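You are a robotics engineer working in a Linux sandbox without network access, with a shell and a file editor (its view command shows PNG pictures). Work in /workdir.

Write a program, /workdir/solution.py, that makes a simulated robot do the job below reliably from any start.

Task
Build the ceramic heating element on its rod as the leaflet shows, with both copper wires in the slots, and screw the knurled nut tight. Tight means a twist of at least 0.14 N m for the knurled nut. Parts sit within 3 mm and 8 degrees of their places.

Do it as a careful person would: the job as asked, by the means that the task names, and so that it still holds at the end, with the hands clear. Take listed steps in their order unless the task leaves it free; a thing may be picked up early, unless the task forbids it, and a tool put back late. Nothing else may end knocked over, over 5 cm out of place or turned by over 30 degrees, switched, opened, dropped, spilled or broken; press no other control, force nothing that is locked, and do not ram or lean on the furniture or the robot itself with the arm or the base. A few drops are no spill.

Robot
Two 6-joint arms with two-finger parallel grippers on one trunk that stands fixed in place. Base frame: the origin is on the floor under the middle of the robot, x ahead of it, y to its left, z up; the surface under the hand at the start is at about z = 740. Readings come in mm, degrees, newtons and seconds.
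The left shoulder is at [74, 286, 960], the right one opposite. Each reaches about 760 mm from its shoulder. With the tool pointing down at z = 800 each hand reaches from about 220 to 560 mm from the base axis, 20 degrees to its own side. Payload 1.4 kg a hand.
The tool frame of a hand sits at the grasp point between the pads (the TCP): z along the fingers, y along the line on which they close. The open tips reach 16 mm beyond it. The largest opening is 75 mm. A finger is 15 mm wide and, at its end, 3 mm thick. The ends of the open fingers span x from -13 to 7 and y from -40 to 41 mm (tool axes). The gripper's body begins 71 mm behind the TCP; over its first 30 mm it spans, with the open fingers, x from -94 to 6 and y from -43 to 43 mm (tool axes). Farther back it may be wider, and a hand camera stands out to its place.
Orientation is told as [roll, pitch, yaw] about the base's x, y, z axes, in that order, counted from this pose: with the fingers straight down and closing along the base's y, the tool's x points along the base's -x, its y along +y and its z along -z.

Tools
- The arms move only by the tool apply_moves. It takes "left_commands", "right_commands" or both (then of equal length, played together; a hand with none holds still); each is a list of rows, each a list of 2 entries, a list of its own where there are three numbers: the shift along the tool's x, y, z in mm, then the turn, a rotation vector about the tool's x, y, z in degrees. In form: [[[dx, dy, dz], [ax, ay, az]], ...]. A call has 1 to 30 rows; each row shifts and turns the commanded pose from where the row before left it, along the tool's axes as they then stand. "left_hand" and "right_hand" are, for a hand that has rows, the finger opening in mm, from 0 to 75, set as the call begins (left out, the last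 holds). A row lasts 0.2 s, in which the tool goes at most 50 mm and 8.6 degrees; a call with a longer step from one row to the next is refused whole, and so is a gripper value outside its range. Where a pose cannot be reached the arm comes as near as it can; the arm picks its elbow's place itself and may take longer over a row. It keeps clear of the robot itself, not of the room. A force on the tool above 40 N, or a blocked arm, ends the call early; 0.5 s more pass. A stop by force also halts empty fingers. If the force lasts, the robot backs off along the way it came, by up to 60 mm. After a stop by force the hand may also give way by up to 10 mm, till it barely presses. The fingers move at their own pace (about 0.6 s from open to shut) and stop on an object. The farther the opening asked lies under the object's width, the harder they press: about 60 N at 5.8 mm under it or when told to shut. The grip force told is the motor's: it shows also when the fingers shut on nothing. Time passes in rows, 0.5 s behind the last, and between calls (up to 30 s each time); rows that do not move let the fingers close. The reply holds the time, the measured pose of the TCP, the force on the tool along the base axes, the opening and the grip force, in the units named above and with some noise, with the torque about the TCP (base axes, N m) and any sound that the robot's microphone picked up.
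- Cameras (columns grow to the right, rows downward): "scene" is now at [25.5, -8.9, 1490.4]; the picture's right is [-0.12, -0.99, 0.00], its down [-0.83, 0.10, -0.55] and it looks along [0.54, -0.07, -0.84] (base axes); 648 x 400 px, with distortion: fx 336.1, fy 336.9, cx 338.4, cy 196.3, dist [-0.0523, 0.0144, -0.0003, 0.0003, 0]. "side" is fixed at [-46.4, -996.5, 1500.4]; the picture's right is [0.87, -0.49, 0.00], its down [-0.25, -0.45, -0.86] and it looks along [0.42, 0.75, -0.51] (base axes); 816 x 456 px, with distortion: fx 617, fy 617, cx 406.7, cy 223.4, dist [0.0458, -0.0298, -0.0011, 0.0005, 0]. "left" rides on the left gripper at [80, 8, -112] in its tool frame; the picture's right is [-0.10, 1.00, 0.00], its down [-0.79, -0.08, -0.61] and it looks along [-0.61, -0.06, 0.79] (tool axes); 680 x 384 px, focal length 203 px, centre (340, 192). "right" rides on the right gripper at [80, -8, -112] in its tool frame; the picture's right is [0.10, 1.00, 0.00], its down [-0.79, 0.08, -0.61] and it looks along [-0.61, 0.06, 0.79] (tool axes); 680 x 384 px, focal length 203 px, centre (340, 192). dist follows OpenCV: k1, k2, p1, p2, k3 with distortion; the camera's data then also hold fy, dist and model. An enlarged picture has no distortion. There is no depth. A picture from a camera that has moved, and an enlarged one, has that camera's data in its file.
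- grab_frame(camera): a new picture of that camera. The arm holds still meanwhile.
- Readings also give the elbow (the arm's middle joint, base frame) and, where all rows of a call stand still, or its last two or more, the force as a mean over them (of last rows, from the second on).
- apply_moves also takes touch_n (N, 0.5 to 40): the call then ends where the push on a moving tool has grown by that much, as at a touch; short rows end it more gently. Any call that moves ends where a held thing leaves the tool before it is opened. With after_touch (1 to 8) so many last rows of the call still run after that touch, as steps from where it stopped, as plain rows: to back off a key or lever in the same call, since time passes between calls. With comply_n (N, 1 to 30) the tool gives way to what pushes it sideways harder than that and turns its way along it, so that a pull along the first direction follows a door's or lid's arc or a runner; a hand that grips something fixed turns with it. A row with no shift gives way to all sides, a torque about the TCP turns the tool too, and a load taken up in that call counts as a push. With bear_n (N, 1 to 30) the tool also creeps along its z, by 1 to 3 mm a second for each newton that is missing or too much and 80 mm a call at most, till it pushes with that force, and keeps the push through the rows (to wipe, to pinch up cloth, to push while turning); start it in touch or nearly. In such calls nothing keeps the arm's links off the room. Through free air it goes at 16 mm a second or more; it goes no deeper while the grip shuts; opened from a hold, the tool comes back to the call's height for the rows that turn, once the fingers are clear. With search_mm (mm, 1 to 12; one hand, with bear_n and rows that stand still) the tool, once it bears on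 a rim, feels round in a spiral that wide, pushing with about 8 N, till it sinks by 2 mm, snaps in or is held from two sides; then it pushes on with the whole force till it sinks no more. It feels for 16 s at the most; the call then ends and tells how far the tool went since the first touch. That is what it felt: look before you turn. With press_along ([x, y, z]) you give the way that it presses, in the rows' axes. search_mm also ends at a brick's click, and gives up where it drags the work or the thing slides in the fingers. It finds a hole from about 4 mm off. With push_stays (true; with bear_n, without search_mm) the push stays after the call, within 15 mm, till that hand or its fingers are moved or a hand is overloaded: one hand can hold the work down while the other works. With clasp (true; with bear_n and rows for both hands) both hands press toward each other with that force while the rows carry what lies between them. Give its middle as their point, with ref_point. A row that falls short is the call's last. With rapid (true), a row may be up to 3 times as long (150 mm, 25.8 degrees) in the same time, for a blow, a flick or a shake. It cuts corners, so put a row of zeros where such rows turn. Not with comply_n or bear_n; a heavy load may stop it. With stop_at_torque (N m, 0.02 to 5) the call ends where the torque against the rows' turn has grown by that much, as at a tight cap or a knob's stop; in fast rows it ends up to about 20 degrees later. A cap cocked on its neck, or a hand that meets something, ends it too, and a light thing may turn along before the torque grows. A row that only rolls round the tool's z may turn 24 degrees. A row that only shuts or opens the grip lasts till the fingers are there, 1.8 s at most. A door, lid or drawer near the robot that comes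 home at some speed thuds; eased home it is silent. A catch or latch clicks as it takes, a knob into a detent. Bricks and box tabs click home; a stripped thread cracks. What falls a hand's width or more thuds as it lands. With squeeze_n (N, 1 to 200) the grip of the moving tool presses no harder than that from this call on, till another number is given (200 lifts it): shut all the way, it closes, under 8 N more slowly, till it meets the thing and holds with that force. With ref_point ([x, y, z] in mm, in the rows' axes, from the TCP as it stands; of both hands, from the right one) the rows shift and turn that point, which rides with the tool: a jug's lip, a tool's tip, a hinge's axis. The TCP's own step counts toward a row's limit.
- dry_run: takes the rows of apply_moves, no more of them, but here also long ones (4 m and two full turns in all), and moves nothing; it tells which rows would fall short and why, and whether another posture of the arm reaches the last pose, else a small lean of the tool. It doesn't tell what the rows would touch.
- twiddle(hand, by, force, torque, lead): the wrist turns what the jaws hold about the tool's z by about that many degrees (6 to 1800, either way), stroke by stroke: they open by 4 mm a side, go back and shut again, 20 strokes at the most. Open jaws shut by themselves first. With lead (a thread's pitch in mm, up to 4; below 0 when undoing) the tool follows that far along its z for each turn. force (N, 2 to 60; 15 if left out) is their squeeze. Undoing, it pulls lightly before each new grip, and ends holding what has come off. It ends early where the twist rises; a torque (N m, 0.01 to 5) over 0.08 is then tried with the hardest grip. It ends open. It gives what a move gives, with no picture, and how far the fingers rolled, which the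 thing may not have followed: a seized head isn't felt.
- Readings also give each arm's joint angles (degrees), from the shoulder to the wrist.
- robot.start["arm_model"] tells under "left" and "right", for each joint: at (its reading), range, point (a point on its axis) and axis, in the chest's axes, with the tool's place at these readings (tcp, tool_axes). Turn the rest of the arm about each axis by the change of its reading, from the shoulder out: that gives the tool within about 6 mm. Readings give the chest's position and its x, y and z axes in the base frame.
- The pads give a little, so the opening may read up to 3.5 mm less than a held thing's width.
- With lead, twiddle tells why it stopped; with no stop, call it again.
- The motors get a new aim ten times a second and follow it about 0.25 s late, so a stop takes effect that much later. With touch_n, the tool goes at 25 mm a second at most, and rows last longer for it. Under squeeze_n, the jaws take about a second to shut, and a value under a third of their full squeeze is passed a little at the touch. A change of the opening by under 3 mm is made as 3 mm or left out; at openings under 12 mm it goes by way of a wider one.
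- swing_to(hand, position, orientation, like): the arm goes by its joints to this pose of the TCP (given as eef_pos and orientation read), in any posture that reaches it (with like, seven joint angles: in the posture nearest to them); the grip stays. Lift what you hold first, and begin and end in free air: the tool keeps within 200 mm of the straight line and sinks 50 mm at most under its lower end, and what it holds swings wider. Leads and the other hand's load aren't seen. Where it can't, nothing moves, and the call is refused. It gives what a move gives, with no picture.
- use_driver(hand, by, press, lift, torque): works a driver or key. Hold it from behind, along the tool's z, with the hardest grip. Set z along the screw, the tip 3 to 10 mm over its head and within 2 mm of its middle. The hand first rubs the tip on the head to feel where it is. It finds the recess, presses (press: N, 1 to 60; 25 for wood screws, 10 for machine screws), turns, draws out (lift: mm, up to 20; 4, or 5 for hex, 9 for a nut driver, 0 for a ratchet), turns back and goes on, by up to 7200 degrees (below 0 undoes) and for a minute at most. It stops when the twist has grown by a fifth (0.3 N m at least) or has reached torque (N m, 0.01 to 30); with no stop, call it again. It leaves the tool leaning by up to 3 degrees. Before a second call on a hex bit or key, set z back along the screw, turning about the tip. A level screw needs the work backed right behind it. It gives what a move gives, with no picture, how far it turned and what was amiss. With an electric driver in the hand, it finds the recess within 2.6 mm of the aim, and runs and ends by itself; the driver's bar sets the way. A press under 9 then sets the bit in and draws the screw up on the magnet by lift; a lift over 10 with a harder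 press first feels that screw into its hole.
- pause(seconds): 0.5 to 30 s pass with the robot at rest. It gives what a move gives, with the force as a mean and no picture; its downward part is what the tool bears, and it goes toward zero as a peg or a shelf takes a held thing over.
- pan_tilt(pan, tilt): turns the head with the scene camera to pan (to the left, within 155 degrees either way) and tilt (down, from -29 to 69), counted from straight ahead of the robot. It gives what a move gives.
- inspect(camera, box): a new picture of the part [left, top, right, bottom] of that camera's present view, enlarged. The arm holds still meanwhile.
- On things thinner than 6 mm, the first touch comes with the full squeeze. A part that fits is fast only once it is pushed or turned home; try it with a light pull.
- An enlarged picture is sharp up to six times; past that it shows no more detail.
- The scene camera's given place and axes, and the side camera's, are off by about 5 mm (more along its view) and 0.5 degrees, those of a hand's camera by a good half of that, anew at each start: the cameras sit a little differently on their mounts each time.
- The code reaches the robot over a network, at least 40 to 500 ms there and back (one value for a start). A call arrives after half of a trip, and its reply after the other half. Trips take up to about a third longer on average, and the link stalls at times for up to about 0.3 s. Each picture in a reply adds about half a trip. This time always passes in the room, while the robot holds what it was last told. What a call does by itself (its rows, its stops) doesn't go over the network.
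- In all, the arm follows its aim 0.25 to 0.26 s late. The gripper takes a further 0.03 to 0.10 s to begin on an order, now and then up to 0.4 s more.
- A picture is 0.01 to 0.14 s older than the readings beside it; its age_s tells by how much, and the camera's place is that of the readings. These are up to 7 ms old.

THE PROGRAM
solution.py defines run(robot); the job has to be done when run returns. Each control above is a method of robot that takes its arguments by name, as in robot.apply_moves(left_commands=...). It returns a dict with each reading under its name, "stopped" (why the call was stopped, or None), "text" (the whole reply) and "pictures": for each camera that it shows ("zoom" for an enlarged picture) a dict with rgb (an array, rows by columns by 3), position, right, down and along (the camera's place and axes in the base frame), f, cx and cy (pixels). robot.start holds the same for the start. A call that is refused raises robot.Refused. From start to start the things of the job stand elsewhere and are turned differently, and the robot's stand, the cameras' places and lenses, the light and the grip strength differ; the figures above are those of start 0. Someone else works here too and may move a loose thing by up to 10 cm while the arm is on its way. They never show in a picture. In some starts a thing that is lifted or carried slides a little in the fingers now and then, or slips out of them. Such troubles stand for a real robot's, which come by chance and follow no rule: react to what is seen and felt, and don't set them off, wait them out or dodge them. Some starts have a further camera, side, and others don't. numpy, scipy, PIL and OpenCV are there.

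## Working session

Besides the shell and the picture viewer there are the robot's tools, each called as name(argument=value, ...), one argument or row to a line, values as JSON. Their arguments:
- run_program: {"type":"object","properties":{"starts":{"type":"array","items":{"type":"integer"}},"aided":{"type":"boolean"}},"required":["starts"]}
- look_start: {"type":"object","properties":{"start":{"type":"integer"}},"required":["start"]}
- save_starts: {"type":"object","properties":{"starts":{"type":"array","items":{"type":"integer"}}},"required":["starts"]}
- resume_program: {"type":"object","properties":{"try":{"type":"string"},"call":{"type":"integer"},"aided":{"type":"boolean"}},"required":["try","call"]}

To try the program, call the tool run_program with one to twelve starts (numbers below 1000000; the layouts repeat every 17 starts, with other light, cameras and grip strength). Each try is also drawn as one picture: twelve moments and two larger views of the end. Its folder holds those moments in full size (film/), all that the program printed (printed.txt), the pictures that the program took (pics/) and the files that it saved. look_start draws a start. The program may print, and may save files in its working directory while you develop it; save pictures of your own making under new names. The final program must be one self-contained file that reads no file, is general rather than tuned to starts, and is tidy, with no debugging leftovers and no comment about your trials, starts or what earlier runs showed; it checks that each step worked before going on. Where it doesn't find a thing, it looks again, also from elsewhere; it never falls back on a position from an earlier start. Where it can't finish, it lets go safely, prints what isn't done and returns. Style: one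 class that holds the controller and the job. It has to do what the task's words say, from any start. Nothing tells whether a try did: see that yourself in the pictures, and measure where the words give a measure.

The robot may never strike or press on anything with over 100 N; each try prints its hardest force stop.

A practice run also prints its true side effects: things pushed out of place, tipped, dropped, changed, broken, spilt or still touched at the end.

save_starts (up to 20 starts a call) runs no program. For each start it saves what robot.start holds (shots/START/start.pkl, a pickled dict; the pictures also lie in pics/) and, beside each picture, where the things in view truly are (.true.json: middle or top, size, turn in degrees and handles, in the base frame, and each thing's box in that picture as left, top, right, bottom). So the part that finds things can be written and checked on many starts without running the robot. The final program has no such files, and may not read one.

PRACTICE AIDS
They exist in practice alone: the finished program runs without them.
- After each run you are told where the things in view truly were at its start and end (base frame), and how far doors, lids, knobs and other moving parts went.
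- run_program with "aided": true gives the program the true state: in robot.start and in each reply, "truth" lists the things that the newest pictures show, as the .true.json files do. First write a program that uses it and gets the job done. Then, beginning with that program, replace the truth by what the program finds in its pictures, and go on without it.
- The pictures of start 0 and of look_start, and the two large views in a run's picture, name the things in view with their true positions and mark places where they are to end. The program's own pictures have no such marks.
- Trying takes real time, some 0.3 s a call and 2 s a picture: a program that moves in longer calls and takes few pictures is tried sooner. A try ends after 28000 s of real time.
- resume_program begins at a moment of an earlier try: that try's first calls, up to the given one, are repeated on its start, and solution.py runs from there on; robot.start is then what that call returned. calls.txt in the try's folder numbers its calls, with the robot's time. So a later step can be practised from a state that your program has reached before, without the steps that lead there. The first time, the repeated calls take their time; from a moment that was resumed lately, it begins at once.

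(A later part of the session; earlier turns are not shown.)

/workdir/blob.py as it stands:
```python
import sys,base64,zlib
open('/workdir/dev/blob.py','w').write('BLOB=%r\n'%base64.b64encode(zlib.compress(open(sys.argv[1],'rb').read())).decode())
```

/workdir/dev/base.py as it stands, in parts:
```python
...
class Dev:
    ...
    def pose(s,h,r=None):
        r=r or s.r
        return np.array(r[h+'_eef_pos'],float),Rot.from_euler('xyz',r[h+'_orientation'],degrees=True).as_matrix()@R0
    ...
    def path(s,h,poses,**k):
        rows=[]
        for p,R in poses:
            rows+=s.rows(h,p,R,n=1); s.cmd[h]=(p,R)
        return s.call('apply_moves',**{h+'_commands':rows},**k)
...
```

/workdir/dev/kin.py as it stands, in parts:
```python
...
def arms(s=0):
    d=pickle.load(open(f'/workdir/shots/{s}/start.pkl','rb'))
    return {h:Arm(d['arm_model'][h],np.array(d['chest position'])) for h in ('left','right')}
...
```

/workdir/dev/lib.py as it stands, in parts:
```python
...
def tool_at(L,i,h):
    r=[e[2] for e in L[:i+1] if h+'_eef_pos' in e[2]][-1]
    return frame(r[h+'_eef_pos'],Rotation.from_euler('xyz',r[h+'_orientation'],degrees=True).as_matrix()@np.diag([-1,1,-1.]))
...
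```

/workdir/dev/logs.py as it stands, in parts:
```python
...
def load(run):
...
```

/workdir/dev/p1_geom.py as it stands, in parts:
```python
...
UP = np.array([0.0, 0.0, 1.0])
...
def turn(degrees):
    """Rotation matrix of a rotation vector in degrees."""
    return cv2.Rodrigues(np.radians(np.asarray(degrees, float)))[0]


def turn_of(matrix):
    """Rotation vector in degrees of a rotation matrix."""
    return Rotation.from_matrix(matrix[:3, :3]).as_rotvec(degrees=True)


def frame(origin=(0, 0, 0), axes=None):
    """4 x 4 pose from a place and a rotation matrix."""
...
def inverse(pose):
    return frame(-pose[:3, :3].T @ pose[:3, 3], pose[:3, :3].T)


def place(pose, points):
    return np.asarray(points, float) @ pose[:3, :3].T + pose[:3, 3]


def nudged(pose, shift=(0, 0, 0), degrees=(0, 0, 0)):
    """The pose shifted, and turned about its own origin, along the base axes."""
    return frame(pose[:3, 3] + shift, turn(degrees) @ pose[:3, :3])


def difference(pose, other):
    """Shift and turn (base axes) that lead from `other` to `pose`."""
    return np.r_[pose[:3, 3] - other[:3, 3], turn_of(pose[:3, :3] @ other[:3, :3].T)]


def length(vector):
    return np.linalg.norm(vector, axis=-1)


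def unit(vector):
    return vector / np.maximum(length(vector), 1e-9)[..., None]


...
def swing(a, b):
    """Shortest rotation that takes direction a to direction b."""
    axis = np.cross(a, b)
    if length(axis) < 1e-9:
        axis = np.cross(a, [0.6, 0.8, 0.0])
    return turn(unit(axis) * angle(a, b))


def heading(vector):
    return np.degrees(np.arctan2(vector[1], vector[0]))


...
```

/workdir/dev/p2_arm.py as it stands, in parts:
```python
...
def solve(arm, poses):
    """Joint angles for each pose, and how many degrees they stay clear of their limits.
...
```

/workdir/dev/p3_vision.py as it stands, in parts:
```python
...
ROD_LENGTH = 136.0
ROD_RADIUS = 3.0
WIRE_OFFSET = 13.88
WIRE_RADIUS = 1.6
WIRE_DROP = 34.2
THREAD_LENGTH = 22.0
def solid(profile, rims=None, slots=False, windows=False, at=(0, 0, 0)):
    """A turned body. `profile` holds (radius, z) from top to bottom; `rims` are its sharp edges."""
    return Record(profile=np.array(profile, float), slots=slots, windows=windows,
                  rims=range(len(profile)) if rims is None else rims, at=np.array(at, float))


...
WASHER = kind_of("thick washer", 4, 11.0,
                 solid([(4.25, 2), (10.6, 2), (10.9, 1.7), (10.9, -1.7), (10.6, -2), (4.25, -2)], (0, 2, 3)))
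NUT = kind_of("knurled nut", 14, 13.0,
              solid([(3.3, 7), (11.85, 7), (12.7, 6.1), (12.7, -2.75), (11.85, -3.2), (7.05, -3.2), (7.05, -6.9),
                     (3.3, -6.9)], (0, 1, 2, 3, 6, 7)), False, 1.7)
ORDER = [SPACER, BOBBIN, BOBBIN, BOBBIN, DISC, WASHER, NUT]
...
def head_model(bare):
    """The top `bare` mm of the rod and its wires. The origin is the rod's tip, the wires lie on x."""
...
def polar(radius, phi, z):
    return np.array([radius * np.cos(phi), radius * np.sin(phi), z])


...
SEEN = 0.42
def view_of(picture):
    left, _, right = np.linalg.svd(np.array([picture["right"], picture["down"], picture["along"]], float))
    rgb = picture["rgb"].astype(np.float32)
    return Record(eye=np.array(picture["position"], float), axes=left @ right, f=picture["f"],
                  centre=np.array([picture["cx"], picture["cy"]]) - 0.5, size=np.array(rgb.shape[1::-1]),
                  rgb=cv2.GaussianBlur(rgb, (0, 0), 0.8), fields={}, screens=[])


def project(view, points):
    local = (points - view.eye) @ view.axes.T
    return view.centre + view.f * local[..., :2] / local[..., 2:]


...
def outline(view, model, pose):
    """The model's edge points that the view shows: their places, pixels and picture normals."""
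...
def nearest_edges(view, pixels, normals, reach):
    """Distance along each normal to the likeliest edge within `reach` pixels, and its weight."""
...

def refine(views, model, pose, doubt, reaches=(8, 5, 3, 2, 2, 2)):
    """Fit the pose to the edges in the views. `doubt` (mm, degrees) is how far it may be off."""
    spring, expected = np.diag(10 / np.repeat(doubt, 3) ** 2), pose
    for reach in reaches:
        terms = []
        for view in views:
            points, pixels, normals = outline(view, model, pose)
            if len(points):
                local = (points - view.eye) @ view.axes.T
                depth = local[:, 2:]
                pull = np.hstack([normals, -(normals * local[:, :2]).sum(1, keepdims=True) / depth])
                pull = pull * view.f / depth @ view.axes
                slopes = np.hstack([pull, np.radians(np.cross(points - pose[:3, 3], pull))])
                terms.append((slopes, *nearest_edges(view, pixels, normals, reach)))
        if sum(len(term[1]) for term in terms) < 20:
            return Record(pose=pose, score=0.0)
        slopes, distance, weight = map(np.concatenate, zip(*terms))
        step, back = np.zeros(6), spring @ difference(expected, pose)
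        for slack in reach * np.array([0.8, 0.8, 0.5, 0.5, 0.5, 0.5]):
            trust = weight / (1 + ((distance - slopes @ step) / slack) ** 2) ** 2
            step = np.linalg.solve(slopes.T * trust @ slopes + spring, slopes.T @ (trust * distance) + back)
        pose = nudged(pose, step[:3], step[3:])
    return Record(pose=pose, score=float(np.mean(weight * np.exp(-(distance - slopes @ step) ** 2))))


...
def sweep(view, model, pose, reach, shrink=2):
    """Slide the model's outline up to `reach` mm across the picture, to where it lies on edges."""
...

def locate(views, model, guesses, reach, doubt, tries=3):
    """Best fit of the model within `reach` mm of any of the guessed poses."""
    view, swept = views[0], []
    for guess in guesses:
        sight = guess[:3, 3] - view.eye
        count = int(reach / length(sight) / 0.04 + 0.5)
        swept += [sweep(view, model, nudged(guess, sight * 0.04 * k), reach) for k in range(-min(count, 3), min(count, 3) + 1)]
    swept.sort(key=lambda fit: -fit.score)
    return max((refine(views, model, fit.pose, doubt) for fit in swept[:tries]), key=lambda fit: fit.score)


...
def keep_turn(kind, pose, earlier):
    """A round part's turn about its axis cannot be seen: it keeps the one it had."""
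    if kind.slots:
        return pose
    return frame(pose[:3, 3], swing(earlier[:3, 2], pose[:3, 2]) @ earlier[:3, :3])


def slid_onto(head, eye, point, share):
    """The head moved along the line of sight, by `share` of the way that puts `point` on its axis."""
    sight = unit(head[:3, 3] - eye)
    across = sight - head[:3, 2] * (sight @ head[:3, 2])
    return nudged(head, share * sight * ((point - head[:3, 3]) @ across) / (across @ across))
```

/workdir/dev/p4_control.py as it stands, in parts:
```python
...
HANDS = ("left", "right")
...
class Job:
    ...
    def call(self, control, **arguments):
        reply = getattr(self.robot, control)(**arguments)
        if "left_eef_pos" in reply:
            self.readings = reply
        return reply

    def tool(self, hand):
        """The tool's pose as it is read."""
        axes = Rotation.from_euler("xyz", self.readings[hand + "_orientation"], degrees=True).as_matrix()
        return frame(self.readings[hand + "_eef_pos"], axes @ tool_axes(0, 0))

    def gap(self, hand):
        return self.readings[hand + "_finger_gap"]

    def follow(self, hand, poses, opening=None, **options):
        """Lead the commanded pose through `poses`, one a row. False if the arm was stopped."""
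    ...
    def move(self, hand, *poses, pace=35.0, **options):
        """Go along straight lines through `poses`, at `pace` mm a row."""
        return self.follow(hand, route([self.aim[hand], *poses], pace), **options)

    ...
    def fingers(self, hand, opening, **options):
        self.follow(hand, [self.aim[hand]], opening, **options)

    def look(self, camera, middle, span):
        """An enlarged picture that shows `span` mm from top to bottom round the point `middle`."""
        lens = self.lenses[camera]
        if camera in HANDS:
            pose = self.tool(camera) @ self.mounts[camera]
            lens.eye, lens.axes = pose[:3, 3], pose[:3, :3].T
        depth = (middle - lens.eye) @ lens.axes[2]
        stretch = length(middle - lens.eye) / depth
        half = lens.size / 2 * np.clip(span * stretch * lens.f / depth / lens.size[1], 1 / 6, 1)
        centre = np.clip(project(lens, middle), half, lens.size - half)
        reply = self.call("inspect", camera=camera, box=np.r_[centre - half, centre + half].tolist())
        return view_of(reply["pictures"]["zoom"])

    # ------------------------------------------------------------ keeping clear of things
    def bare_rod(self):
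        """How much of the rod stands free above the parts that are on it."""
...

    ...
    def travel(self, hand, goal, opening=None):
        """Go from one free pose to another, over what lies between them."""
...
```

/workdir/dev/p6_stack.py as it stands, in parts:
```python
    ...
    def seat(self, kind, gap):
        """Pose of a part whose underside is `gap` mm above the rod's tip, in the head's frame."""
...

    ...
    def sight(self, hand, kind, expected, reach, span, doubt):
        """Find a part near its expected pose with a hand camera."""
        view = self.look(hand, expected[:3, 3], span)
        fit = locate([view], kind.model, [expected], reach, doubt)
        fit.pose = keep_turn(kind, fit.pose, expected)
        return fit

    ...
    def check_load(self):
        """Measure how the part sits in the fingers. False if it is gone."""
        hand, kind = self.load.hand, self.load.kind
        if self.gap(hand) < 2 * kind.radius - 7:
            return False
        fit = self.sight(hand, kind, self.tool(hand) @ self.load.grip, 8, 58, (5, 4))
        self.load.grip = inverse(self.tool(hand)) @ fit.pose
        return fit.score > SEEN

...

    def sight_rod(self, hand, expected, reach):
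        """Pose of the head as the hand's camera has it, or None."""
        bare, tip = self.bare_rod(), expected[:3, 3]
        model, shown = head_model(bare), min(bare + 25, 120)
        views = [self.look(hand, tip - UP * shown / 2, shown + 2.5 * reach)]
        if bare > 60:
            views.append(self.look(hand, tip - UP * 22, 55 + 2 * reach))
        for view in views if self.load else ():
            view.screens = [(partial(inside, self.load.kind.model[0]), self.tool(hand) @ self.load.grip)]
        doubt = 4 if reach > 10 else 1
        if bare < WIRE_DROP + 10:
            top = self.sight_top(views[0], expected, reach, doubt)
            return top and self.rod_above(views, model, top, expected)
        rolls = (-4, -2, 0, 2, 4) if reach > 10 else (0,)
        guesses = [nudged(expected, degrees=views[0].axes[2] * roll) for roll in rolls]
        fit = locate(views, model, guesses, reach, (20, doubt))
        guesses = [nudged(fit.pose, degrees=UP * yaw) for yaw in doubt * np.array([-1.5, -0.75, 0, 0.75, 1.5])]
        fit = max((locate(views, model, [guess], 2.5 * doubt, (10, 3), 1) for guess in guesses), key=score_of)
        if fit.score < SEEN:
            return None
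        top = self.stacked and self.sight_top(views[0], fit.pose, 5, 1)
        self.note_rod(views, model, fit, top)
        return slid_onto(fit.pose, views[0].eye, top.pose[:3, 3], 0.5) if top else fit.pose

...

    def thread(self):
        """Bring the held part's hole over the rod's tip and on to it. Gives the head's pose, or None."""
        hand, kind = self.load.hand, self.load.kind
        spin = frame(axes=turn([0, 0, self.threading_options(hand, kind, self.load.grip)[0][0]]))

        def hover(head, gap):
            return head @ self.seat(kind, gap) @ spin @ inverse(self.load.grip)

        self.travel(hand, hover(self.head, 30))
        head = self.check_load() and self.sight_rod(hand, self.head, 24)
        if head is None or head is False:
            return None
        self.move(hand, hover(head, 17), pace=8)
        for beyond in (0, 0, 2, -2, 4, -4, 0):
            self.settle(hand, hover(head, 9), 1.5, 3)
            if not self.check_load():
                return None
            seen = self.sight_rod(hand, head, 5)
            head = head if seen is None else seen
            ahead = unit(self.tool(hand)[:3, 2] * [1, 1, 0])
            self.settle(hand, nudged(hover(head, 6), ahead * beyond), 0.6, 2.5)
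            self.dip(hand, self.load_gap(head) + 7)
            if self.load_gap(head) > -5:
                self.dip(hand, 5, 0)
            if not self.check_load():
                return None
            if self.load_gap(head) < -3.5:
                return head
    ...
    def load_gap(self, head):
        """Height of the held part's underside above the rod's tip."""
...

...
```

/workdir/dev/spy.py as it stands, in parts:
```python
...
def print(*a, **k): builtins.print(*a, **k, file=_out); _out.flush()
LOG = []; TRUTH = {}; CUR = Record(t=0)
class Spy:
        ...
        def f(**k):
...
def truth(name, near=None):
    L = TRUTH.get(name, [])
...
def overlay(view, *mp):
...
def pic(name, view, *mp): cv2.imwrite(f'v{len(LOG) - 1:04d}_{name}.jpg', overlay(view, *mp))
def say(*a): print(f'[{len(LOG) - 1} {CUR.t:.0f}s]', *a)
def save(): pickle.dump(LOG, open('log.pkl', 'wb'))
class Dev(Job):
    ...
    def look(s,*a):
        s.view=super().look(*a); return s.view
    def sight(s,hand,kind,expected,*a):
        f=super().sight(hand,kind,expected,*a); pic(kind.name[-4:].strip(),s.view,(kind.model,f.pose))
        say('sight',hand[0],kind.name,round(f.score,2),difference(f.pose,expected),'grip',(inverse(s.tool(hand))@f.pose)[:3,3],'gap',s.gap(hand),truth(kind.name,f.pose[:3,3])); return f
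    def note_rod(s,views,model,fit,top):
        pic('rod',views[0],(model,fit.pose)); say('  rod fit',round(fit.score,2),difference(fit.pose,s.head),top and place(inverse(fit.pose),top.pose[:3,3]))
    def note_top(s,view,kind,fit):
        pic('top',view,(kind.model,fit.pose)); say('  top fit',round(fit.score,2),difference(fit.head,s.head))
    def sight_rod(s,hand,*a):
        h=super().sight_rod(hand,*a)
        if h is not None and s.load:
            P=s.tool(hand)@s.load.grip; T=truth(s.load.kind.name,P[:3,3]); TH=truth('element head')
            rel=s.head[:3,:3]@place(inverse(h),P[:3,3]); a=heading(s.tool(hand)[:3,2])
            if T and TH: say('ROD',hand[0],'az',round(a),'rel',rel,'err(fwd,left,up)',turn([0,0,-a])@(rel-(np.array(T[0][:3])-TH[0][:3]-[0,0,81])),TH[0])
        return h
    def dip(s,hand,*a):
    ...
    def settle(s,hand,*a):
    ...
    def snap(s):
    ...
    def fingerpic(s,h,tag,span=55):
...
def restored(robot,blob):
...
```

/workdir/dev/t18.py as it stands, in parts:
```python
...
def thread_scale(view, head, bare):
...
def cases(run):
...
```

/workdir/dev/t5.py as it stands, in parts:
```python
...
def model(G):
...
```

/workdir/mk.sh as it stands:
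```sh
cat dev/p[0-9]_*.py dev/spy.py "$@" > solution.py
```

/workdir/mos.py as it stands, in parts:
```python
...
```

```bash
cd /workdir && cat > dev/t20.py <<'E'
__name__='x'; exec(open('/workdir/dev/t18.py').read())
fs=[]
for run,ids in (('014_start8',(58,73)),('014_start12',(26,58))):
  for c in cases(run):
    if c.i in ids:
        v=c.vr[-1]
        P=refine([c.vp],c.k.model,locate([c.vp],c.k.model,[c.P],3,(5,4),1).pose,(10,4)).pose
        P=frame(v.eye,v.axes.T)@inverse(frame(c.vp.eye,c.vp.axes.T))@P
        for sc in (.96,.98,1,1.02,1.04):
            H=nudged(c.H,(c.H[:3,3]-v.eye)*(sc-1)); f=refine([v],head_model(min(c.bare,40)),H,(3,.5)); per,q,rip=thread_scale(v,f.pose,c.bare)
            print(c.i,sc,round(f.score,2),'dist',round(length(f.pose[:3,3]-v.eye),1),'per',round(per,3),round(q,2),'->',round(length(f.pose[:3,3]-v.eye)/per,1),'part dist',round(length(P[:3,3]-v.eye),1),c.true)
        cv2.imwrite(f'/tmp/o{len(fs)}.png',overlay(v,(c.k.model,P),(head_model(c.bare),c.H))); fs.append(f'/tmp/o{len(fs)}.png')
import os; os.system('python3 mos.py /tmp/m.png 2 1.3 1 '+' '.join(fs))
E
python3 dev/t20.py
```

```text
58 0.96 0.55 dist 153.1 per 0.986 0.37 -> 155.3 part dist 144.4 [-1. -2. 21.]
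58 0.98 0.67 dist 154.9 per 0.996 0.38 -> 155.5 part dist 144.4 [-1. -2. 21.]
58 1 0.69 dist 156.1 per 1.004 0.38 -> 155.5 part dist 144.4 [-1. -2. 21.]
58 1.02 0.67 dist 158.5 per 1.019 0.39 -> 155.5 part dist 144.4 [-1. -2. 21.]
58 1.04 0.59 dist 160.3 per 1.031 0.39 -> 155.5 part dist 144.4 [-1. -2. 21.]
73 0.96 0.67 dist 146.6 per 0.995 0.34 -> 147.4 part dist 144.3 [ 4. -3. 20.]
73 0.98 0.74 dist 147.7 per 1.001 0.34 -> 147.5 part dist 144.3 [ 4. -3. 20.]
73 1 0.77 dist 148.6 per 1.006 0.34 -> 147.7 part dist 144.3 [ 4. -3. 20.]
73 1.02 0.81 dist 150.6 per 1.02 0.34 -> 147.7 part dist 144.3 [ 4. -3. 20.]
73 1.04 0.77 dist 151.8 per 1.028 0.34 -> 147.7 part dist 144.3 [ 4. -3. 20.]
26 0.96 0.64 dist 145.1 per 1.018 0.28 -> 142.5 part dist 143.7 [ 2.  4. 14.]
26 0.98 0.69 dist 147.0 per 1.033 0.28 -> 142.3 part dist 143.7 [ 2.  4. 14.]
26 1 0.67 dist 148.8 per 1.048 0.28 -> 142.0 part dist 143.7 [ 2.  4. 14.]
26 1.02 0.58 dist 152.1 per 1.075 0.29 -> 141.5 part dist 143.7 [ 2.  4. 14.]
26 1.04 0.54 dist 154.1 per 1.089 0.29 -> 141.5 part dist 143.7 [ 2.  4. 14.]
58 0.96 0.71 dist 144.8 per 0.999 0.35 -> 144.9 part dist 143.7 [ 2.  1. 18.]
58 0.98 0.81 dist 147.1 per 1.018 0.35 -> 144.5 part dist 143.7 [ 2.  1. 18.]
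58 1 0.82 dist 148.0 per 1.024 0.35 -> 144.5 part dist 143.7 [ 2.  1. 18.]
58 1.02 0.83 dist 150.0 per 1.041 0.34 -> 144.1 part dist 143.7 [ 2.  1. 18.]
58 1.04 0.8 dist 150.9 per 1.046 0.34 -> 144.3 part dist 143.7 [ 2.  1. 18.]
```

View /tmp/m.png

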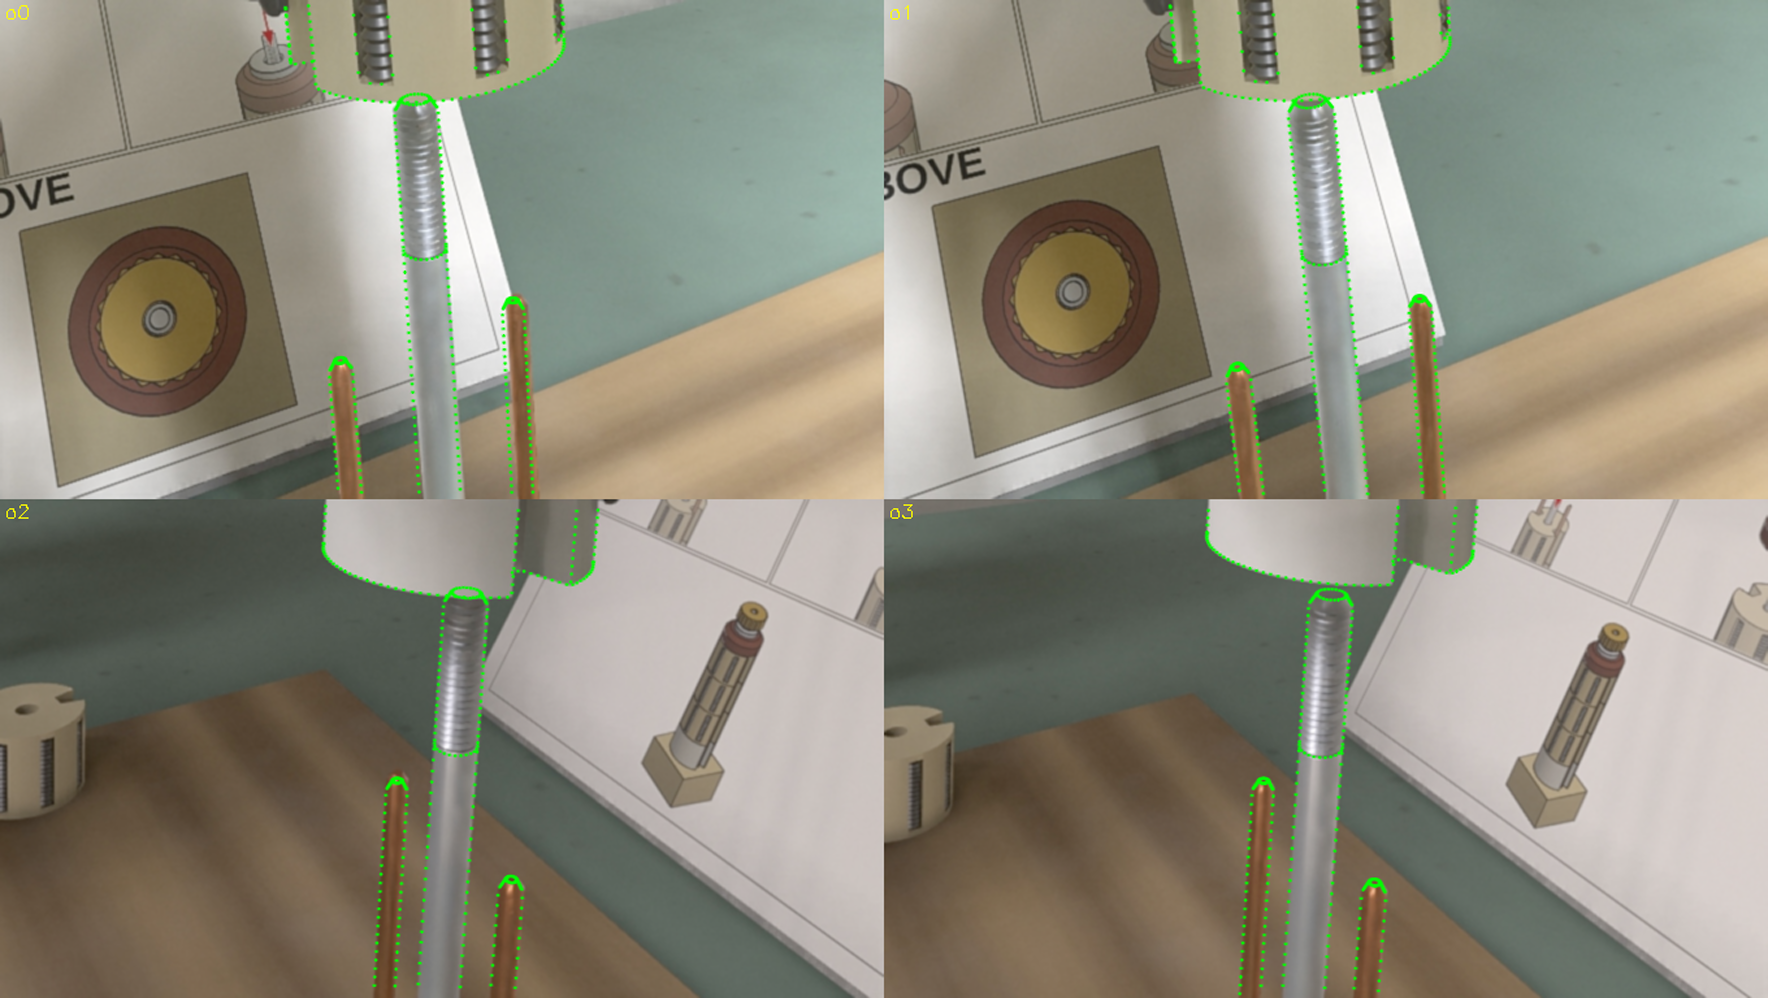

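```bash
cd /workdir && python3 - <<'E'
s=open('dev/p3_vision.py').read()
s=s.replace('''    """Fit the pose to the edges in the views. `doubt` (mm, degrees) is how far it may be off."""
    spring, expected = np.diag(10 / np.repeat(doubt, 3) ** 2), pose
''','''    """Fit the pose to the edges in the views.

    `doubt` tells how far it may be off: in mm, in degrees and, where that differs, in mm of depth.
    """
    spring, expected = np.diag(10 / np.repeat(doubt[:2], 3) ** 2), pose
    sight = unit(pose[:3, 3] - views[0].eye)
    spring[:3, :3] += np.outer(sight, sight) * (10 / doubt[2 % len(doubt)] ** 2 - spring[0, 0])
''')
open('dev/p3_vision.py','w').write(s)
E
cat > dev/t21.py <<'E'
__name__='x'; exec(open('/workdir/dev/t18.py').read())
import os
if not os.path.exists('/tmp/cases.pkl'):
    C=[c for run in ('014_start1','014_start8','014_start12','014_start3') for c in cases(run)]
    for c in C:
        c.P=refine([c.vp],c.k.model,c.P,(10,4)).pose; c.Pc=inverse(frame(c.vp.eye,c.vp.axes.T))@c.P; c.vp.fields={}
    pickle.dump(C,open('/tmp/cases.pkl','wb'))
C=pickle.load(open('/tmp/cases.pkl','rb'))
def err(c,v,H):
    P=frame(v.eye,v.axes.T)@c.Pc
    return turn([0,0,-heading(c.T[:3,2])])@(turn([0,0,-90])@place(inverse(H),P[:3,3])-c.true)
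def gauged(v,H,bare):
    per,q,_=thread_scale(v,H,bare); return nudged(H,(H[:3,3]-v.eye)*(1/per-1)),q
if len(sys.argv)>1 and sys.argv[1]=='run':
  R=[]
  for c in C:
    if c.bare<44: continue
    for v in c.vr: v.screens=[(partial(inside,c.k.model[0]),frame(v.eye,v.axes.T)@c.Pc)]
    v,w=c.vr[0],c.vr[-1]; m=head_model(c.bare)
    f=max((locate([v],m,[nudged(c.H,degrees=UP*y)],3,(10,3),1) for y in (-3,0,3)),key=score_of); f=refine([v],m,f.pose,(20,6),(3,2,2,2))
    g=refine([w],m,f.pose,(10,.05)); h,q=gauged(w,g.pose,c.bare)
    e=[err(c,v,f.pose)[0],err(c,w,g.pose)[0],err(c,w,h)[0]]; R.append([c.old[0]]+e+[v.f])
    print(c.run[9:],c.i,c.bare,'f',round(v.f),round(w.f),'az',round(heading(c.T[:3,2])),'gap',c.true[2]-c.k.height/2,'sc',round(f.score,2),round(g.score,2),round(q,2),turn_of(f.pose@inverse(frame(axes=turn([0,0,-90])))),'old',c.old[0],'->',np.array(e))
  R=np.array(R); 
  for sel in (R[:,4]>400,R[:,4]<=400): print(R[sel,:4].mean(0),R[sel,:4].std(0))
E
python3 dev/t21.py run
```

```text
1 18 136 f 256 485 az 12 gap 26.0 sc 0.76 0.78 0.06 [-3.52 -2.9   0.3 ] old -1.04 -> [-0.55 -0.32 23.69]
1 24 136 f 362 801 az 9 gap 7.0 sc 0.79 0.77 0.24 [-3.74 -2.29  1.38] old -1.16 -> [-1.89 -1.52 -0.13]
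1 35 136 f 358 794 az 9 gap 9.0 sc 0.81 0.77 0.2 [-3.6  -2.79  1.2 ] old -0.72 -> [-0.92 -0.5   0.46]
1 71 114 f 281 522 az 24 gap 37.0 sc 0.77 0.79 0.06 [-2.27  3.06  2.1 ] old -1.45 -> [-1.33 -1.27 30.81]
1 78 114 f 396 838 az 25 gap 5.0 sc 0.77 0.74 0.4 [-2.33  3.55  3.88] old 1.99 -> [-4.12 -4.05 -0.48]
1 107 86 f 316 546 az -33 gap 19.0 sc 0.82 0.8 0.04 [-2.21 -0.89 -1.11] old -2.34 -> [-7.67 -7.79 28.03]
1 112 86 f 420 838 az -35 gap 6.0 sc 0.76 0.68 0.18 [-3.44 -2.43 -0.98] old -1.16 -> [-3.84 -3.6  -0.47]
1 138 58 f 351 351 az -30 gap 19.0 sc 0.74 0.73 0.01 [-3.54 -2.61  0.23] old -0.17 -> [-1.68 -1.66 20.29]
1 142 58 f 532 532 az -31 gap 6.0 sc 0.73 0.73 0.04 [-3.65 -2.34 -0.18] old -1.58 -> [-2.7  -2.72 15.34]
8 18 136 f 268 503 az 16 gap 33.0 sc 0.81 0.76 0.04 [-0.45  1.5  -1.29] old -0.5 -> [-0.51 -0.26 14.05]
8 25 136 f 389 834 az 14 gap 9.0 sc 0.76 0.65 0.35 [-0.89  2.69 -2.62] old -2.45 -> [-1.02 -1.11 -2.12]
8 51 114 f 300 543 az -20 gap 23.0 sc 0.83 0.79 0.04 [-0.19  2.72 -1.72] old -1.55 -> [-5.23 -4.84 -5.85]
8 58 114 f 405 851 az -22 gap 7.0 sc 0.83 0.69 0.39 [-0.32  2.29 -0.74] old -5.96 -> [-2.65 -2.32 -0.64]
8 73 114 f 412 854 az -19 gap 6.0 sc 0.8 0.72 0.34 [-0.4   2.11 -0.49] old -0.49 -> [-1.36 -1.3  -0.23]
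8 100 86 f 291 514 az -27 gap 35.0 sc 0.78 0.77 0.05 [ 0.19  2.85 -1.06] old -1.35 -> [-5.55 -4.41 -2.95]
8 107 86 f 418 832 az -29 gap 6.0 sc 0.78 0.72 0.35 [-0.4   2.1  -0.88] old -3.73 -> [-2.26 -1.97  0.01]
8 118 86 f 423 838 az -31 gap 6.0 sc 0.79 0.74 0.45 [-0.75  1.6  -0.91] old -8.61 -> [-2.45 -2.84  0.04]
8 131 86 f 421 831 az -34 gap 7.0 sc 0.77 0.76 0.45 [-0.16  2.58 -0.02] old -1.46 -> [-2.16 -2.   -1.33]
8 143 86 f 410 820 az -29 gap 11.0 sc 0.79 0.25 0.36 [-0.28  2.35 -0.06] old -1.04 -> [-1.7  -0.85 -0.15]
8 169 58 f 355 355 az 20 gap 38.0 sc 0.83 0.83 0.02 [-0.61  1.64  0.58] old 0.17 -> [-1.42 -1.42 10.37]
8 174 58 f 558 558 az 22 gap 3.0 sc 0.83 0.82 0.3 [-0.51  1.27  0.58] old -0.17 -> [-1.   -0.98  0.02]
12 19 136 f 256 486 az 43 gap 31.0 sc 0.73 0.73 0.23 [-3.08  0.31  0.63] old -6.65 -> [-4.95 -4.28 -8.92]
12 26 136 f 384 825 az 49 gap 3.0 sc 0.82 0.64 0.3 [-0.23 -1.95  1.63] old -5.5 -> [-0.43 -0.56  4.46]
12 36 136 f 378 818 az 50 gap 5.0 sc 0.8 0.72 0.47 [-2.08 -0.71  1.26] old -2.2 -> [-2.64 -2.4  -2.54]
12 45 136 f 378 820 az 48 gap 6.0 sc 0.8 0.63 0.33 [-0.5  -1.81  1.23] old -2.83 -> [ 0.03 -0.42 -0.15]
12 58 136 f 373 813 az 49 gap 7.0 sc 0.77 0.75 0.34 [-1.17 -1.41  1.51] old -0.73 -> [-2.11 -1.96  0.51]
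12 86 114 f 267 501 az 28 gap 28.0 sc 0.74 0.72 0.07 [-4.51  1.4  -2.42] old -6.79 -> [-3.46 -3.52 -5.79]
12 93 114 f 388 825 az 26 gap 3.0 sc 0.8 0.81 0.21 [-3.61 -0.95 -0.35] old -0.62 -> [-1.02 -1.5   4.22]
12 121 86 f 295 521 az -29 gap 23.0 sc 0.8 0.78 0.27 [-3.67 -3.26 -4.94] old -1.7 -> [-4.31 -4.39  2.3 ]
12 126 86 f 409 831 az -33 gap 7.0 sc 0.83 0.76 0.2 [-2.76 -1.87 -3.52] old -0.7 -> [-4.09 -3.99  0.23]
12 150 58 f 368 368 az -25 gap 29.0 sc 0.78 0.77 0.01 [-2.81 -1.41 -2.27] old 0.01 -> [-2.97 -2.97 -1.98]
12 154 58 f 555 555 az -30 gap 8.0 sc 0.75 0.75 0.08 [-2.7  -1.18 -1.86] old -1.73 -> [-3.07 -3.03 -1.63]
3 20 136 f 268 505 az 36 gap 22.0 sc 0.72 0.78 0.05 [ 1.83 -2.13  0.74] old -1.22 -> [-3.47 -3.49 29.79]
3 27 136 f 367 817 az 38 gap 6.0 sc 0.8 0.8 0.25 [ 2.64 -3.03  0.87] old -0.48 -> [-1.06 -0.89  0.23]
3 56 114 f 273 512 az -19 gap 24.0 sc 0.74 0.76 0.01 [-0.86 -1.91 -1.46] old -1.37 -> [-2.32 -2.42 31.65]
3 63 114 f 373 819 az -21 gap 5.0 sc 0.77 0.69 0.44 [-1.12 -2.17  0.6 ] old -0.17 -> [0.35 0.04 0.04]
3 90 86 f 278 495 az -28 gap 29.0 sc 0.73 0.72 0.02 [-0.14 -0.98 -1.53] old -1.66 -> [-6.5  -6.35 -1.5 ]
3 95 86 f 399 810 az -30 gap 6.0 sc 0.74 0.74 0.34 [-0.88 -1.89 -1.19] old -1.76 -> [-3.1  -1.92  0.02]
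3 122 58 f 345 345 az 14 gap 28.0 sc 0.75 0.74 0.0 [-1.22 -0.15  4.05] old -2.29 -> [-4.04 -4.1  24.53]
3 127 58 f 539 539 az 22 gap 8.0 sc 0.8 0.8 0.04 [-0.79 -1.65 -0.48] old -0.33 -> [-0.54 -0.54 31.58]
[-2.25 -2.32 -2.18  3.57] [2.48 1.02 1.06 9.51]
[-1.66 -2.64 -2.51  6.89] [ 1.89  2.03  1.93 12.52]
```

```bash
cd /workdir && cat > dev/t22.py <<'E'
import sys; sys.argv=sys.argv[:1]; exec(open('/workdir/dev/t21.py').read())
D=[]
for c in C:
    if c.bare>60 and c.vr[-1].f>780 and c.true[2]-c.k.height/2>4.5:
        for v in c.vr: v.screens=[(partial(inside,c.k.model[0]),frame(v.eye,v.axes.T)@c.Pc)]
        v,w=c.vr; m=head_model(c.bare)
        f=max((locate([v],m,[nudged(c.H,degrees=UP*y)],3,(10,3),1) for y in (-3,0,3)),key=score_of); f=refine([v],m,f.pose,(20,6),(3,2,2,2))
        c.H=f.pose; D.append(c)
D=D[::2]+D[1::4]
def ev(p):
    globals().update(p); S=[];E=[]
    for c in D:
        v,w=c.vr; m=head_model(c.bare); f=refine([v],m,c.H,(20,6),(3,2,2,2)); g=refine([w],m,f.pose,(10,.05),(5,3,2,2)); h=gauged(w,g.pose,c.bare)[0]
        S.append((f.score,g.score)); E.append([err(c,v,f.pose)[0],err(c,w,g.pose)[0],err(c,w,h)[0]])
    return np.mean(S,0),np.mean(E,0),np.std(E,0)
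p=dict(WIRE_OFFSET=13.88,WIRE_DROP=34.2,WIRE_RADIUS=1.6,ROD_RADIUS=3.0,THREAD_LENGTH=22.0)
print(len(D),ev(p))
for k,vals in (('WIRE_OFFSET',(13.4,13.55,13.7,14.05)),('WIRE_DROP',(33.4,33.8,34.6)),('WIRE_RADIUS',(1.5,1.7)),('ROD_RADIUS',(2.85,2.92,3.08)),('THREAD_LENGTH',(21.6,22.4))):
    for x in vals:
        r=ev({**p,k:x}); print(k,x,r[0].round(3).tolist(),r[1],r[2],flush=True)
E
python3 dev/t22.py
```

```text
14 (array([0.79, 0.62]), array([-1.91, -1.77, -0.24]), array([1.28, 1.17, 0.67]))
WIRE_OFFSET 13.4 [0.751, 0.544] [1.27 1.15 1.12] [1.85 1.73 1.37]
WIRE_OFFSET 13.55 [0.767, 0.568] [0.45 0.33 0.84] [1.64 1.52 1.12]
WIRE_OFFSET 13.7 [0.781, 0.59] [-0.55 -0.52  0.44] [1.41 1.31 0.77]
WIRE_OFFSET 14.05 [0.793, 0.621] [-2.75 -2.43 -0.51] [1.2  0.92 1.24]
WIRE_DROP 33.4 [0.769, 0.574] [-1.73 -1.42 -1.14] [2.   1.75 1.55]
WIRE_DROP 33.8 [0.781, 0.593] [-1.53 -1.27 -0.59] [1.47 1.23 1.21]
WIRE_DROP 34.6 [0.789, 0.596] [-1.67 -1.6   0.65] [1.32 1.2  0.86]
WIRE_RADIUS 1.5 [0.779, 0.594] [-1.9  -2.04 -0.45] [1.26 1.22 0.72]
WIRE_RADIUS 1.7 [0.766, 0.592] [-1.98 -1.8   0.02] [1.32 1.17 0.77]
ROD_RADIUS 2.85 [0.787, 0.593] [-0.82 -0.53  0.1 ] [0.91 1.11 0.81]
ROD_RADIUS 2.92 [0.795, 0.623] [-1.39 -1.15 -0.17] [1.17 1.12 0.62]
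ROD_RADIUS 3.08 [0.768, 0.561] [-2.34 -2.27 -0.34] [1.47 1.35 0.69]
THREAD_LENGTH 21.6 [0.789, 0.614] [-1.78 -1.63  0.  ] [1.35 1.2  0.74]
THREAD_LENGTH 22.4 [0.785, 0.607] [-1.96 -1.84 -0.32] [1.36 1.25 0.57]
```

```bash
cd /workdir && sed -i 's/^ROD_RADIUS = 3.0/ROD_RADIUS = 2.93/; s/^WIRE_OFFSET = 13.88/WIRE_OFFSET = 13.95/; s/^WIRE_RADIUS = 1.6/WIRE_RADIUS = 1.58/' dev/p3_vision.py && cat > dev/t23.py <<'E'
import sys; sys.argv=sys.argv[:1]; exec(open('/workdir/dev/t21.py').read())
for run in ('014_start1','014_start8','014_start12','014_start3'):
    L=load(run); prev=None
    for line in open(f'/workdir/runs/{run}/out.txt'):
        m=re.match(r'\[(\d+) \d+s\] sight (\w) (thick washer|knurled nut) ([\d.]+) .*grip \[(.*?)\] gap ([\d.]+)',line)
        if m:
            j=int(m[1]); h='left' if m[2]=='l' else 'right'; T=tool_at(L,j,h); g=np.array(m[5].split(),float); eye=place(inverse(T),L[j][3]['zoom']['position'])
            if prev and prev[2]>30 and float(m[6])<30:
                T2=tool_at(L,prev[0]+1,h); g2=place(inverse(T2),prev[1]); print(run,m[3],'pre',round(prev[3],1),'after closing',round(length(g2-eye),1),'held fit',round(length(g-eye),1),'gap',m[6],g2,g)
            prev=(j,place(T,g),float(m[6]),length(g-eye))
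    for c in C:
        if c.run==run and c.k.name==WASHER.name and c.vr[-1].f>700:
            w=c.vr[-1]; g=refine([w],head_model(c.bare),c.H,(3,.05,.05)); h,q=gauged(w,g.pose,c.bare); e=err(c,w,h)
            print('   ',c.i,'fit',round(length(c.Pc[:3,3]),1),'true',round(length(c.Pc[:3,3])-e[0],1),'gauge-disc',round(length(h[:3,3]-w.eye)-length(c.H[:3,3]-w.eye),1),round(q,2))
E
python3 dev/t23.py
```

```text
014_start1 thick washer pre 143.9 after closing 143.5 held fit 142.8 gap 19.4 [ 3.5   0.19 10.49] [4.09 0.17 9.94]
014_start1 knurled nut pre 144.3 after closing 145.2 held fit 143.8 gap 24.5 [ 3.3   0.14 11.09] [3.91 0.23 9.82]
    199 fit 142.0 true 145.0 gauge-disc -0.6 0.52
    211 fit 141.8 true 145.0 gauge-disc -0.6 0.32
    222 fit 145.8 true 145.6 gauge-disc -0.6 0.45
    233 fit 145.7 true 146.1 gauge-disc -0.7 0.44
014_start8 thick washer pre 144.0 after closing 143.9 held fit 144.2 gap 20.8 [ 2.77 -1.09  9.7 ] [ 2.07 -1.61  9.64]
014_start8 knurled nut pre 144.3 after closing 144.2 held fit 144.6 gap 24.8 [ 5.13 -0.79 11.71] [ 4.19 -1.5  11.51]
    233 fit 143.9 true 145.7 gauge-disc -0.7 0.44
014_start12 thick washer pre 142.9 after closing 143.1 held fit 147.3 gap 21.1 [3.06 3.23 9.23] [ 1.13  3.99 12.87]
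014_start12 knurled nut pre 144.9 after closing 144.6 held fit 144.7 gap 24.6 [ 4.62 -0.2  11.72] [ 4.98 -2.93 11.88]
    211 fit 147.5 true 144.0 gauge-disc -0.6 0.68
014_start3 thick washer pre 144.2 after closing 144.5 held fit 140.0 gap 20.7 [ 2.08 -1.29  9.86] [4.72 0.13 6.25]
    186 fit 142.8 true 145.4 gauge-disc -1.3 0.59
    194 fit 142.5 true 145.4 gauge-disc -1.6 0.52
```

```bash
cd /workdir && python3 - <<'E'
s=open('dev/p3_vision.py').read()
s=s.replace("solid([(4.25, 2), (10.6, 2), (10.9, 1.7), (10.9, -1.7), (10.6, -2), (4.25, -2)], (0, 2, 3))","solid([(4.3, 2), (10.7, 2), (11, 1.7), (11, -1.7), (10.7, -2), (4.3, -2)], (0, 2, 3))")
a=s.index('def slid_onto')
s=s[:a]+'''def gauged(view, head, bare):
    """The head's pose with its distance taken from the 1 mm pitch of the thread, where that shows."""
    facing = np.radians(heading(place(inverse(head), view.eye)))
    z = np.arange(1.5 - min(THREAD_LENGTH, bare), -2.5, 0.1)
    spots = np.array([polar(2.8, np.full(len(z), facing + aside), z).T for aside in np.linspace(-1, 1, 16)])
    grey = cv2.remap(view.rgb.mean(2), project(view, place(head, spots)).astype(np.float32), None, cv2.INTER_CUBIC)
    smooth = cv2.GaussianBlur(grey, (0, 0), 8, sigmaY=0.1)
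    ripple = (grey - smooth) / (smooth + 10) * np.sqrt(np.abs(np.sin(np.linspace(0, np.pi, len(z)))))
    pitches = np.arange(0.93, 1.07, 0.001)
    power = (np.abs(ripple @ np.exp(2j * np.pi * z[:, None] / pitches)) ** 2).sum(0)
    if power.max() < 0.07 * len(z) * (ripple ** 2).sum() or power.argmax() in (0, len(pitches) - 1):
        return head
    return nudged(head, (head[:3, 3] - view.eye) * (1 / pitches[power.argmax()] - 1))
'''
s=s.replace('''        count = int(reach / length(sight) / 0.04 + 0.5)
        swept += [sweep(view, model, nudged(guess, sight * 0.04 * k), reach) for k in range(-min(count, 3), min(count, 3) + 1)]
''','''        count = min(3, int(min(reach, 2 * doubt[2 % len(doubt)]) / length(sight) / 0.04 + 0.5))
        swept += [sweep(view, model, nudged(guess, sight * 0.04 * k), reach) for k in range(-count, count + 1)]
''')
# single-view fitting
s=s.replace("def refine(views, model","def refine(view, model").replace("Fit the pose to the edges in the views.","Fit the pose to the edges in the view.").replace("views[0].eye)\n    spring","view.eye)\n    spring")
a=s.index("        terms = []\n"); b=s.index("        step, back = ")
s=s[:a]+'''        points, pixels, normals = outline(view, model, pose)
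        if len(points) < 20:
            return Record(pose=pose, score=0.0)
        local = (points - view.eye) @ view.axes.T
        depth = local[:, 2:]
        pull = np.hstack([normals, -(normals * local[:, :2]).sum(1, keepdims=True) / depth])
        pull = pull * view.f / depth @ view.axes
        slopes = np.hstack([pull, np.radians(np.cross(points - pose[:3, 3], pull))])
        distance, weight = nearest_edges(view, pixels, normals, reach)
'''+s[b:]
s=s.replace("def locate(views, model","def locate(view, model").replace("    view, swept = views[0], []\n","    swept = []\n").replace("max((refine(views, model, fit.pose, doubt) for fit in swept[:tries]), key=lambda fit: fit.score)","max((refine(view, model, fit.pose, doubt) for fit in swept[:tries]), key=score_of)")
open('dev/p3_vision.py','w').write(s)

s=open('dev/p4_control.py').read()
s=s.replace('''        return view_of(reply["pictures"]["zoom"])
''','''        view = view_of(reply["pictures"]["zoom"])
        if camera in HANDS:
            view.tool = frame(view.eye, view.axes.T) @ inverse(self.mounts[camera])
        return view
''')
open('dev/p4_control.py','w').write(s)

s=open('dev/p6_stack.py').read()
s=s.replace('''        fit = locate([view], kind.model, [expected], reach, doubt)
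        fit.pose = keep_turn(kind, fit.pose, expected)
''','''        fit = locate(view, kind.model, [expected], reach, doubt)
        fit.pose = keep_turn(kind, fit.pose, expected)
        fit.grip = inverse(view.tool) @ fit.pose
''')
s=s.replace('''self.load.grip, 8, 58, (5, 4))
        self.load.grip = inverse(self.tool(hand)) @ fit.pose
''','''self.load.grip, 8, 58, (5, 4, 0.1 if kind is WASHER else 3))
        self.load.grip = fit.grip
''')
a=s.index("    def sight_rod("); b=s.index("    def thread(")
s=s[:a]+'''    def rod_view(self, hand, tip, shown, margin):
        """A picture of the top `shown` mm of the rod, in which the held part counts as a screen."""
        view = self.look(hand, tip - UP * shown / 2, shown + 2 * margin)
        if self.load:
            view.screens = [(partial(inside, self.load.kind.model[0]), view.tool @ self.load.grip)]
        return view

    def sight_rod(self, hand, expected, reach):
        """Pose of the head as the hand's camera has it, from the wires or else from the top part; or None."""
        bare, doubt = self.bare_rod(), 4 if reach > 10 else 1
        view, model = self.rod_view(hand, expected[:3, 3], min(bare + 15, 120), reach + 3), head_model(bare)
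        if len(model) == 1:
            top = self.sight_top(view, expected, reach, doubt)
            return top.head if top.score > SEEN else None
        rolls = (-4, -2, 0, 2, 4) if reach > 10 else (0,)
        fit = locate(view, model, [nudged(expected, degrees=view.axes[2] * roll) for roll in rolls], reach, (20, doubt))
        guesses = [nudged(fit.pose, degrees=UP * yaw) for yaw in (doubt + 1) * np.linspace(-1.5, 1.5, 5)]
        fit = max((locate(view, model, [guess], 2.5 * doubt, (10, 3), 1) for guess in guesses), key=score_of)
        fit = refine(view, model, fit.pose, (20, 6), (3, 2, 2, 2))
        self.note_rod(view, model, fit)
        return fit.pose if fit.score > SEEN else None

    def sight_top(self, view, head, reach, doubt):
        """Fit of the topmost wide part on the rod, with the pose of the head that follows from it."""
        count = min(self.stacked, ORDER.index(WASHER))
        kind = ORDER[count - 1]
        depth = ROD_LENGTH - sum(part.height for part in ORDER[:count]) + kind.height / 2
        expected = head @ frame((0, 0, -depth))
        guesses = [expected @ frame(axes=turn([0, 0, yaw])) for yaw in ((-7, 0, 7) if kind.slots else (0,))]
        fit = locate(view, kind.model, guesses, reach, (10, doubt + 2))
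        fit.head = frame(place(fit.pose, [0, 0, depth]), swing(head[:3, 2], fit.pose[:3, 2]) @ head[:3, :3])
        self.note_top(view, kind, fit)
        return fit

    def sight_tip(self, hand, head):
        """The head's pose, made exact at the rod's tip from a close picture."""
        bare = self.bare_rod()
        view, model = self.rod_view(hand, head[:3, 3], min(bare, 40), 8), head_model(min(bare, 50))
        fit = locate(view, model, [head], 3, (3, 0.1, 0.1))
        self.note_rod(view, model, fit)
        return gauged(view, fit.pose, bare) if fit.score > 0.3 else head

    def note_rod(self, *a): pass
    def note_top(self, *a): pass

'''+s[b:]
s=s.replace('''            self.settle(hand, hover(head, 9), 1.5, 3)''','''            self.settle(hand, hover(head, 11), 1.8, 2.5)''')
s=s.replace('''            head = head if seen is None else seen
''','''            head = self.sight_tip(hand, head if seen is None else seen)
''').replace("self.move(hand, hover(head, 17), pace=8)","self.move(hand, hover(head, 19), pace=8)")
open('dev/p6_stack.py','w').write(s)

s=open('dev/spy.py').read()
s=s.replace('''    def note_rod(s,views,model,fit,top):
        pic('rod',views[0],(model,fit.pose)); say('  rod fit',round(fit.score,2),difference(fit.pose,s.head),top and place(inverse(fit.pose),top.pose[:3,3]))''','''    def note_rod(s,view,model,fit):
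        pic('rod',view,(model,fit.pose)); say('  rod fit',round(fit.score,2),difference(fit.pose,s.head))''')
s=s.replace('''    def sight_rod(s,hand,*a):
        h=super().sight_rod(hand,*a)''','''    def sight_tip(s,hand,*a):
        h=super().sight_tip(hand,*a); say('  tip moved',difference(h,a[0])[:3])''').replace("P=s.tool(hand)@s.load.grip; T=truth","P=s.view.tool@s.load.grip; T=truth").replace("'grip',(inverse(s.tool(hand))@f.pose)[:3,3]","'grip',f.grip[:3,3]")
s=s.replace("s.view=super().look(*a); return s.view","s.view=super().look(*a); return s.view")
open('dev/spy.py','w').write(s)
E
python3 blob.py runs/014_start1/state_0254.pkl
cat > dev/e11.py <<'E'
def tr(s,tag,h):
    r=s.readings; n=TRUTH['knurled nut'][0]
    say(tag,'yaw',round(heading(s.tool(h)[:3,2])),'nutpos',place(s.tool(h),s.G[:3,3]),'err',difference(s.tool(h),s.aim[h]),'F',r[h+'_force'],'Mz',r[h+'_moment'][2],'gap',s.gap(h),'| nut',n['centre'],n['yaw'],n['tilt'],truth('element head'))
def run(robot):
    s=restored(robot,BLOB)
    try:
        h=s.load.hand; kind=NUT; s.G=s.load.grip
        hold=inverse(s.load.grip); outward=heading(s.head[:3,3]-s.arms[h].points[0])
        def at(head,gap,yaw):
            T=head@s.seat(kind,gap)@hold
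            return head@s.seat(kind,gap)@frame(axes=turn([0,0,yaw-heading(T[:3,2])]))@hold
        ys=np.arange(-90,91,10); say(outward,[(int(y),int(r)) for y,r in zip(ys,solve(s.arms[h],[at(s.head,-5,outward+y) for y in ys])[1])])
        y0=outward+45
        s.travel(h,at(s.head,30,y0)); s.check_load(); head=s.sight_rod(h,s.head,24)
        s.move(h,at(head,19,y0),pace=8); s.settle(h,at(head,11,y0),1.8,2.5); s.check_load(); hold=inverse(s.load.grip); s.G=s.load.grip
        head=s.sight_tip(h,s.sight_rod(h,head,5))
        s.settle(h,at(head,6,y0),.6,2.5); tr(s,'hover',h); s.HEAD=head
        s.dip(h,s.load_gap(head)+5); s.fingerpic(h,'dip'); tr(s,'dip',h); say('gap',s.load_gap(head)); s.snap()
        for k in range(6):
            c=place(s.aim[h],s.G[:3,3]); R=lambda a: frame(c,turn(head[:3,2]*a))@frame(-c)
            s.follow(h,[R(-a)@s.aim[h] for a in (5,10,15)]); s.fingerpic(h,'turn'); tr(s,'turn',h)
        s.fingers(h,36); s.fingerpic(h,'open'); tr(s,'open',h); say(LOG[-2][2]['text'])
        s.call('pause',seconds=1); s.fingerpic(h,'open'); tr(s,'open',h)
    except Exception: print(traceback.format_exc())
    save()
E
sh mk.sh dev/blob.py dev/e11.py; python3 -c "import solution"
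```

```text
(no output)
```

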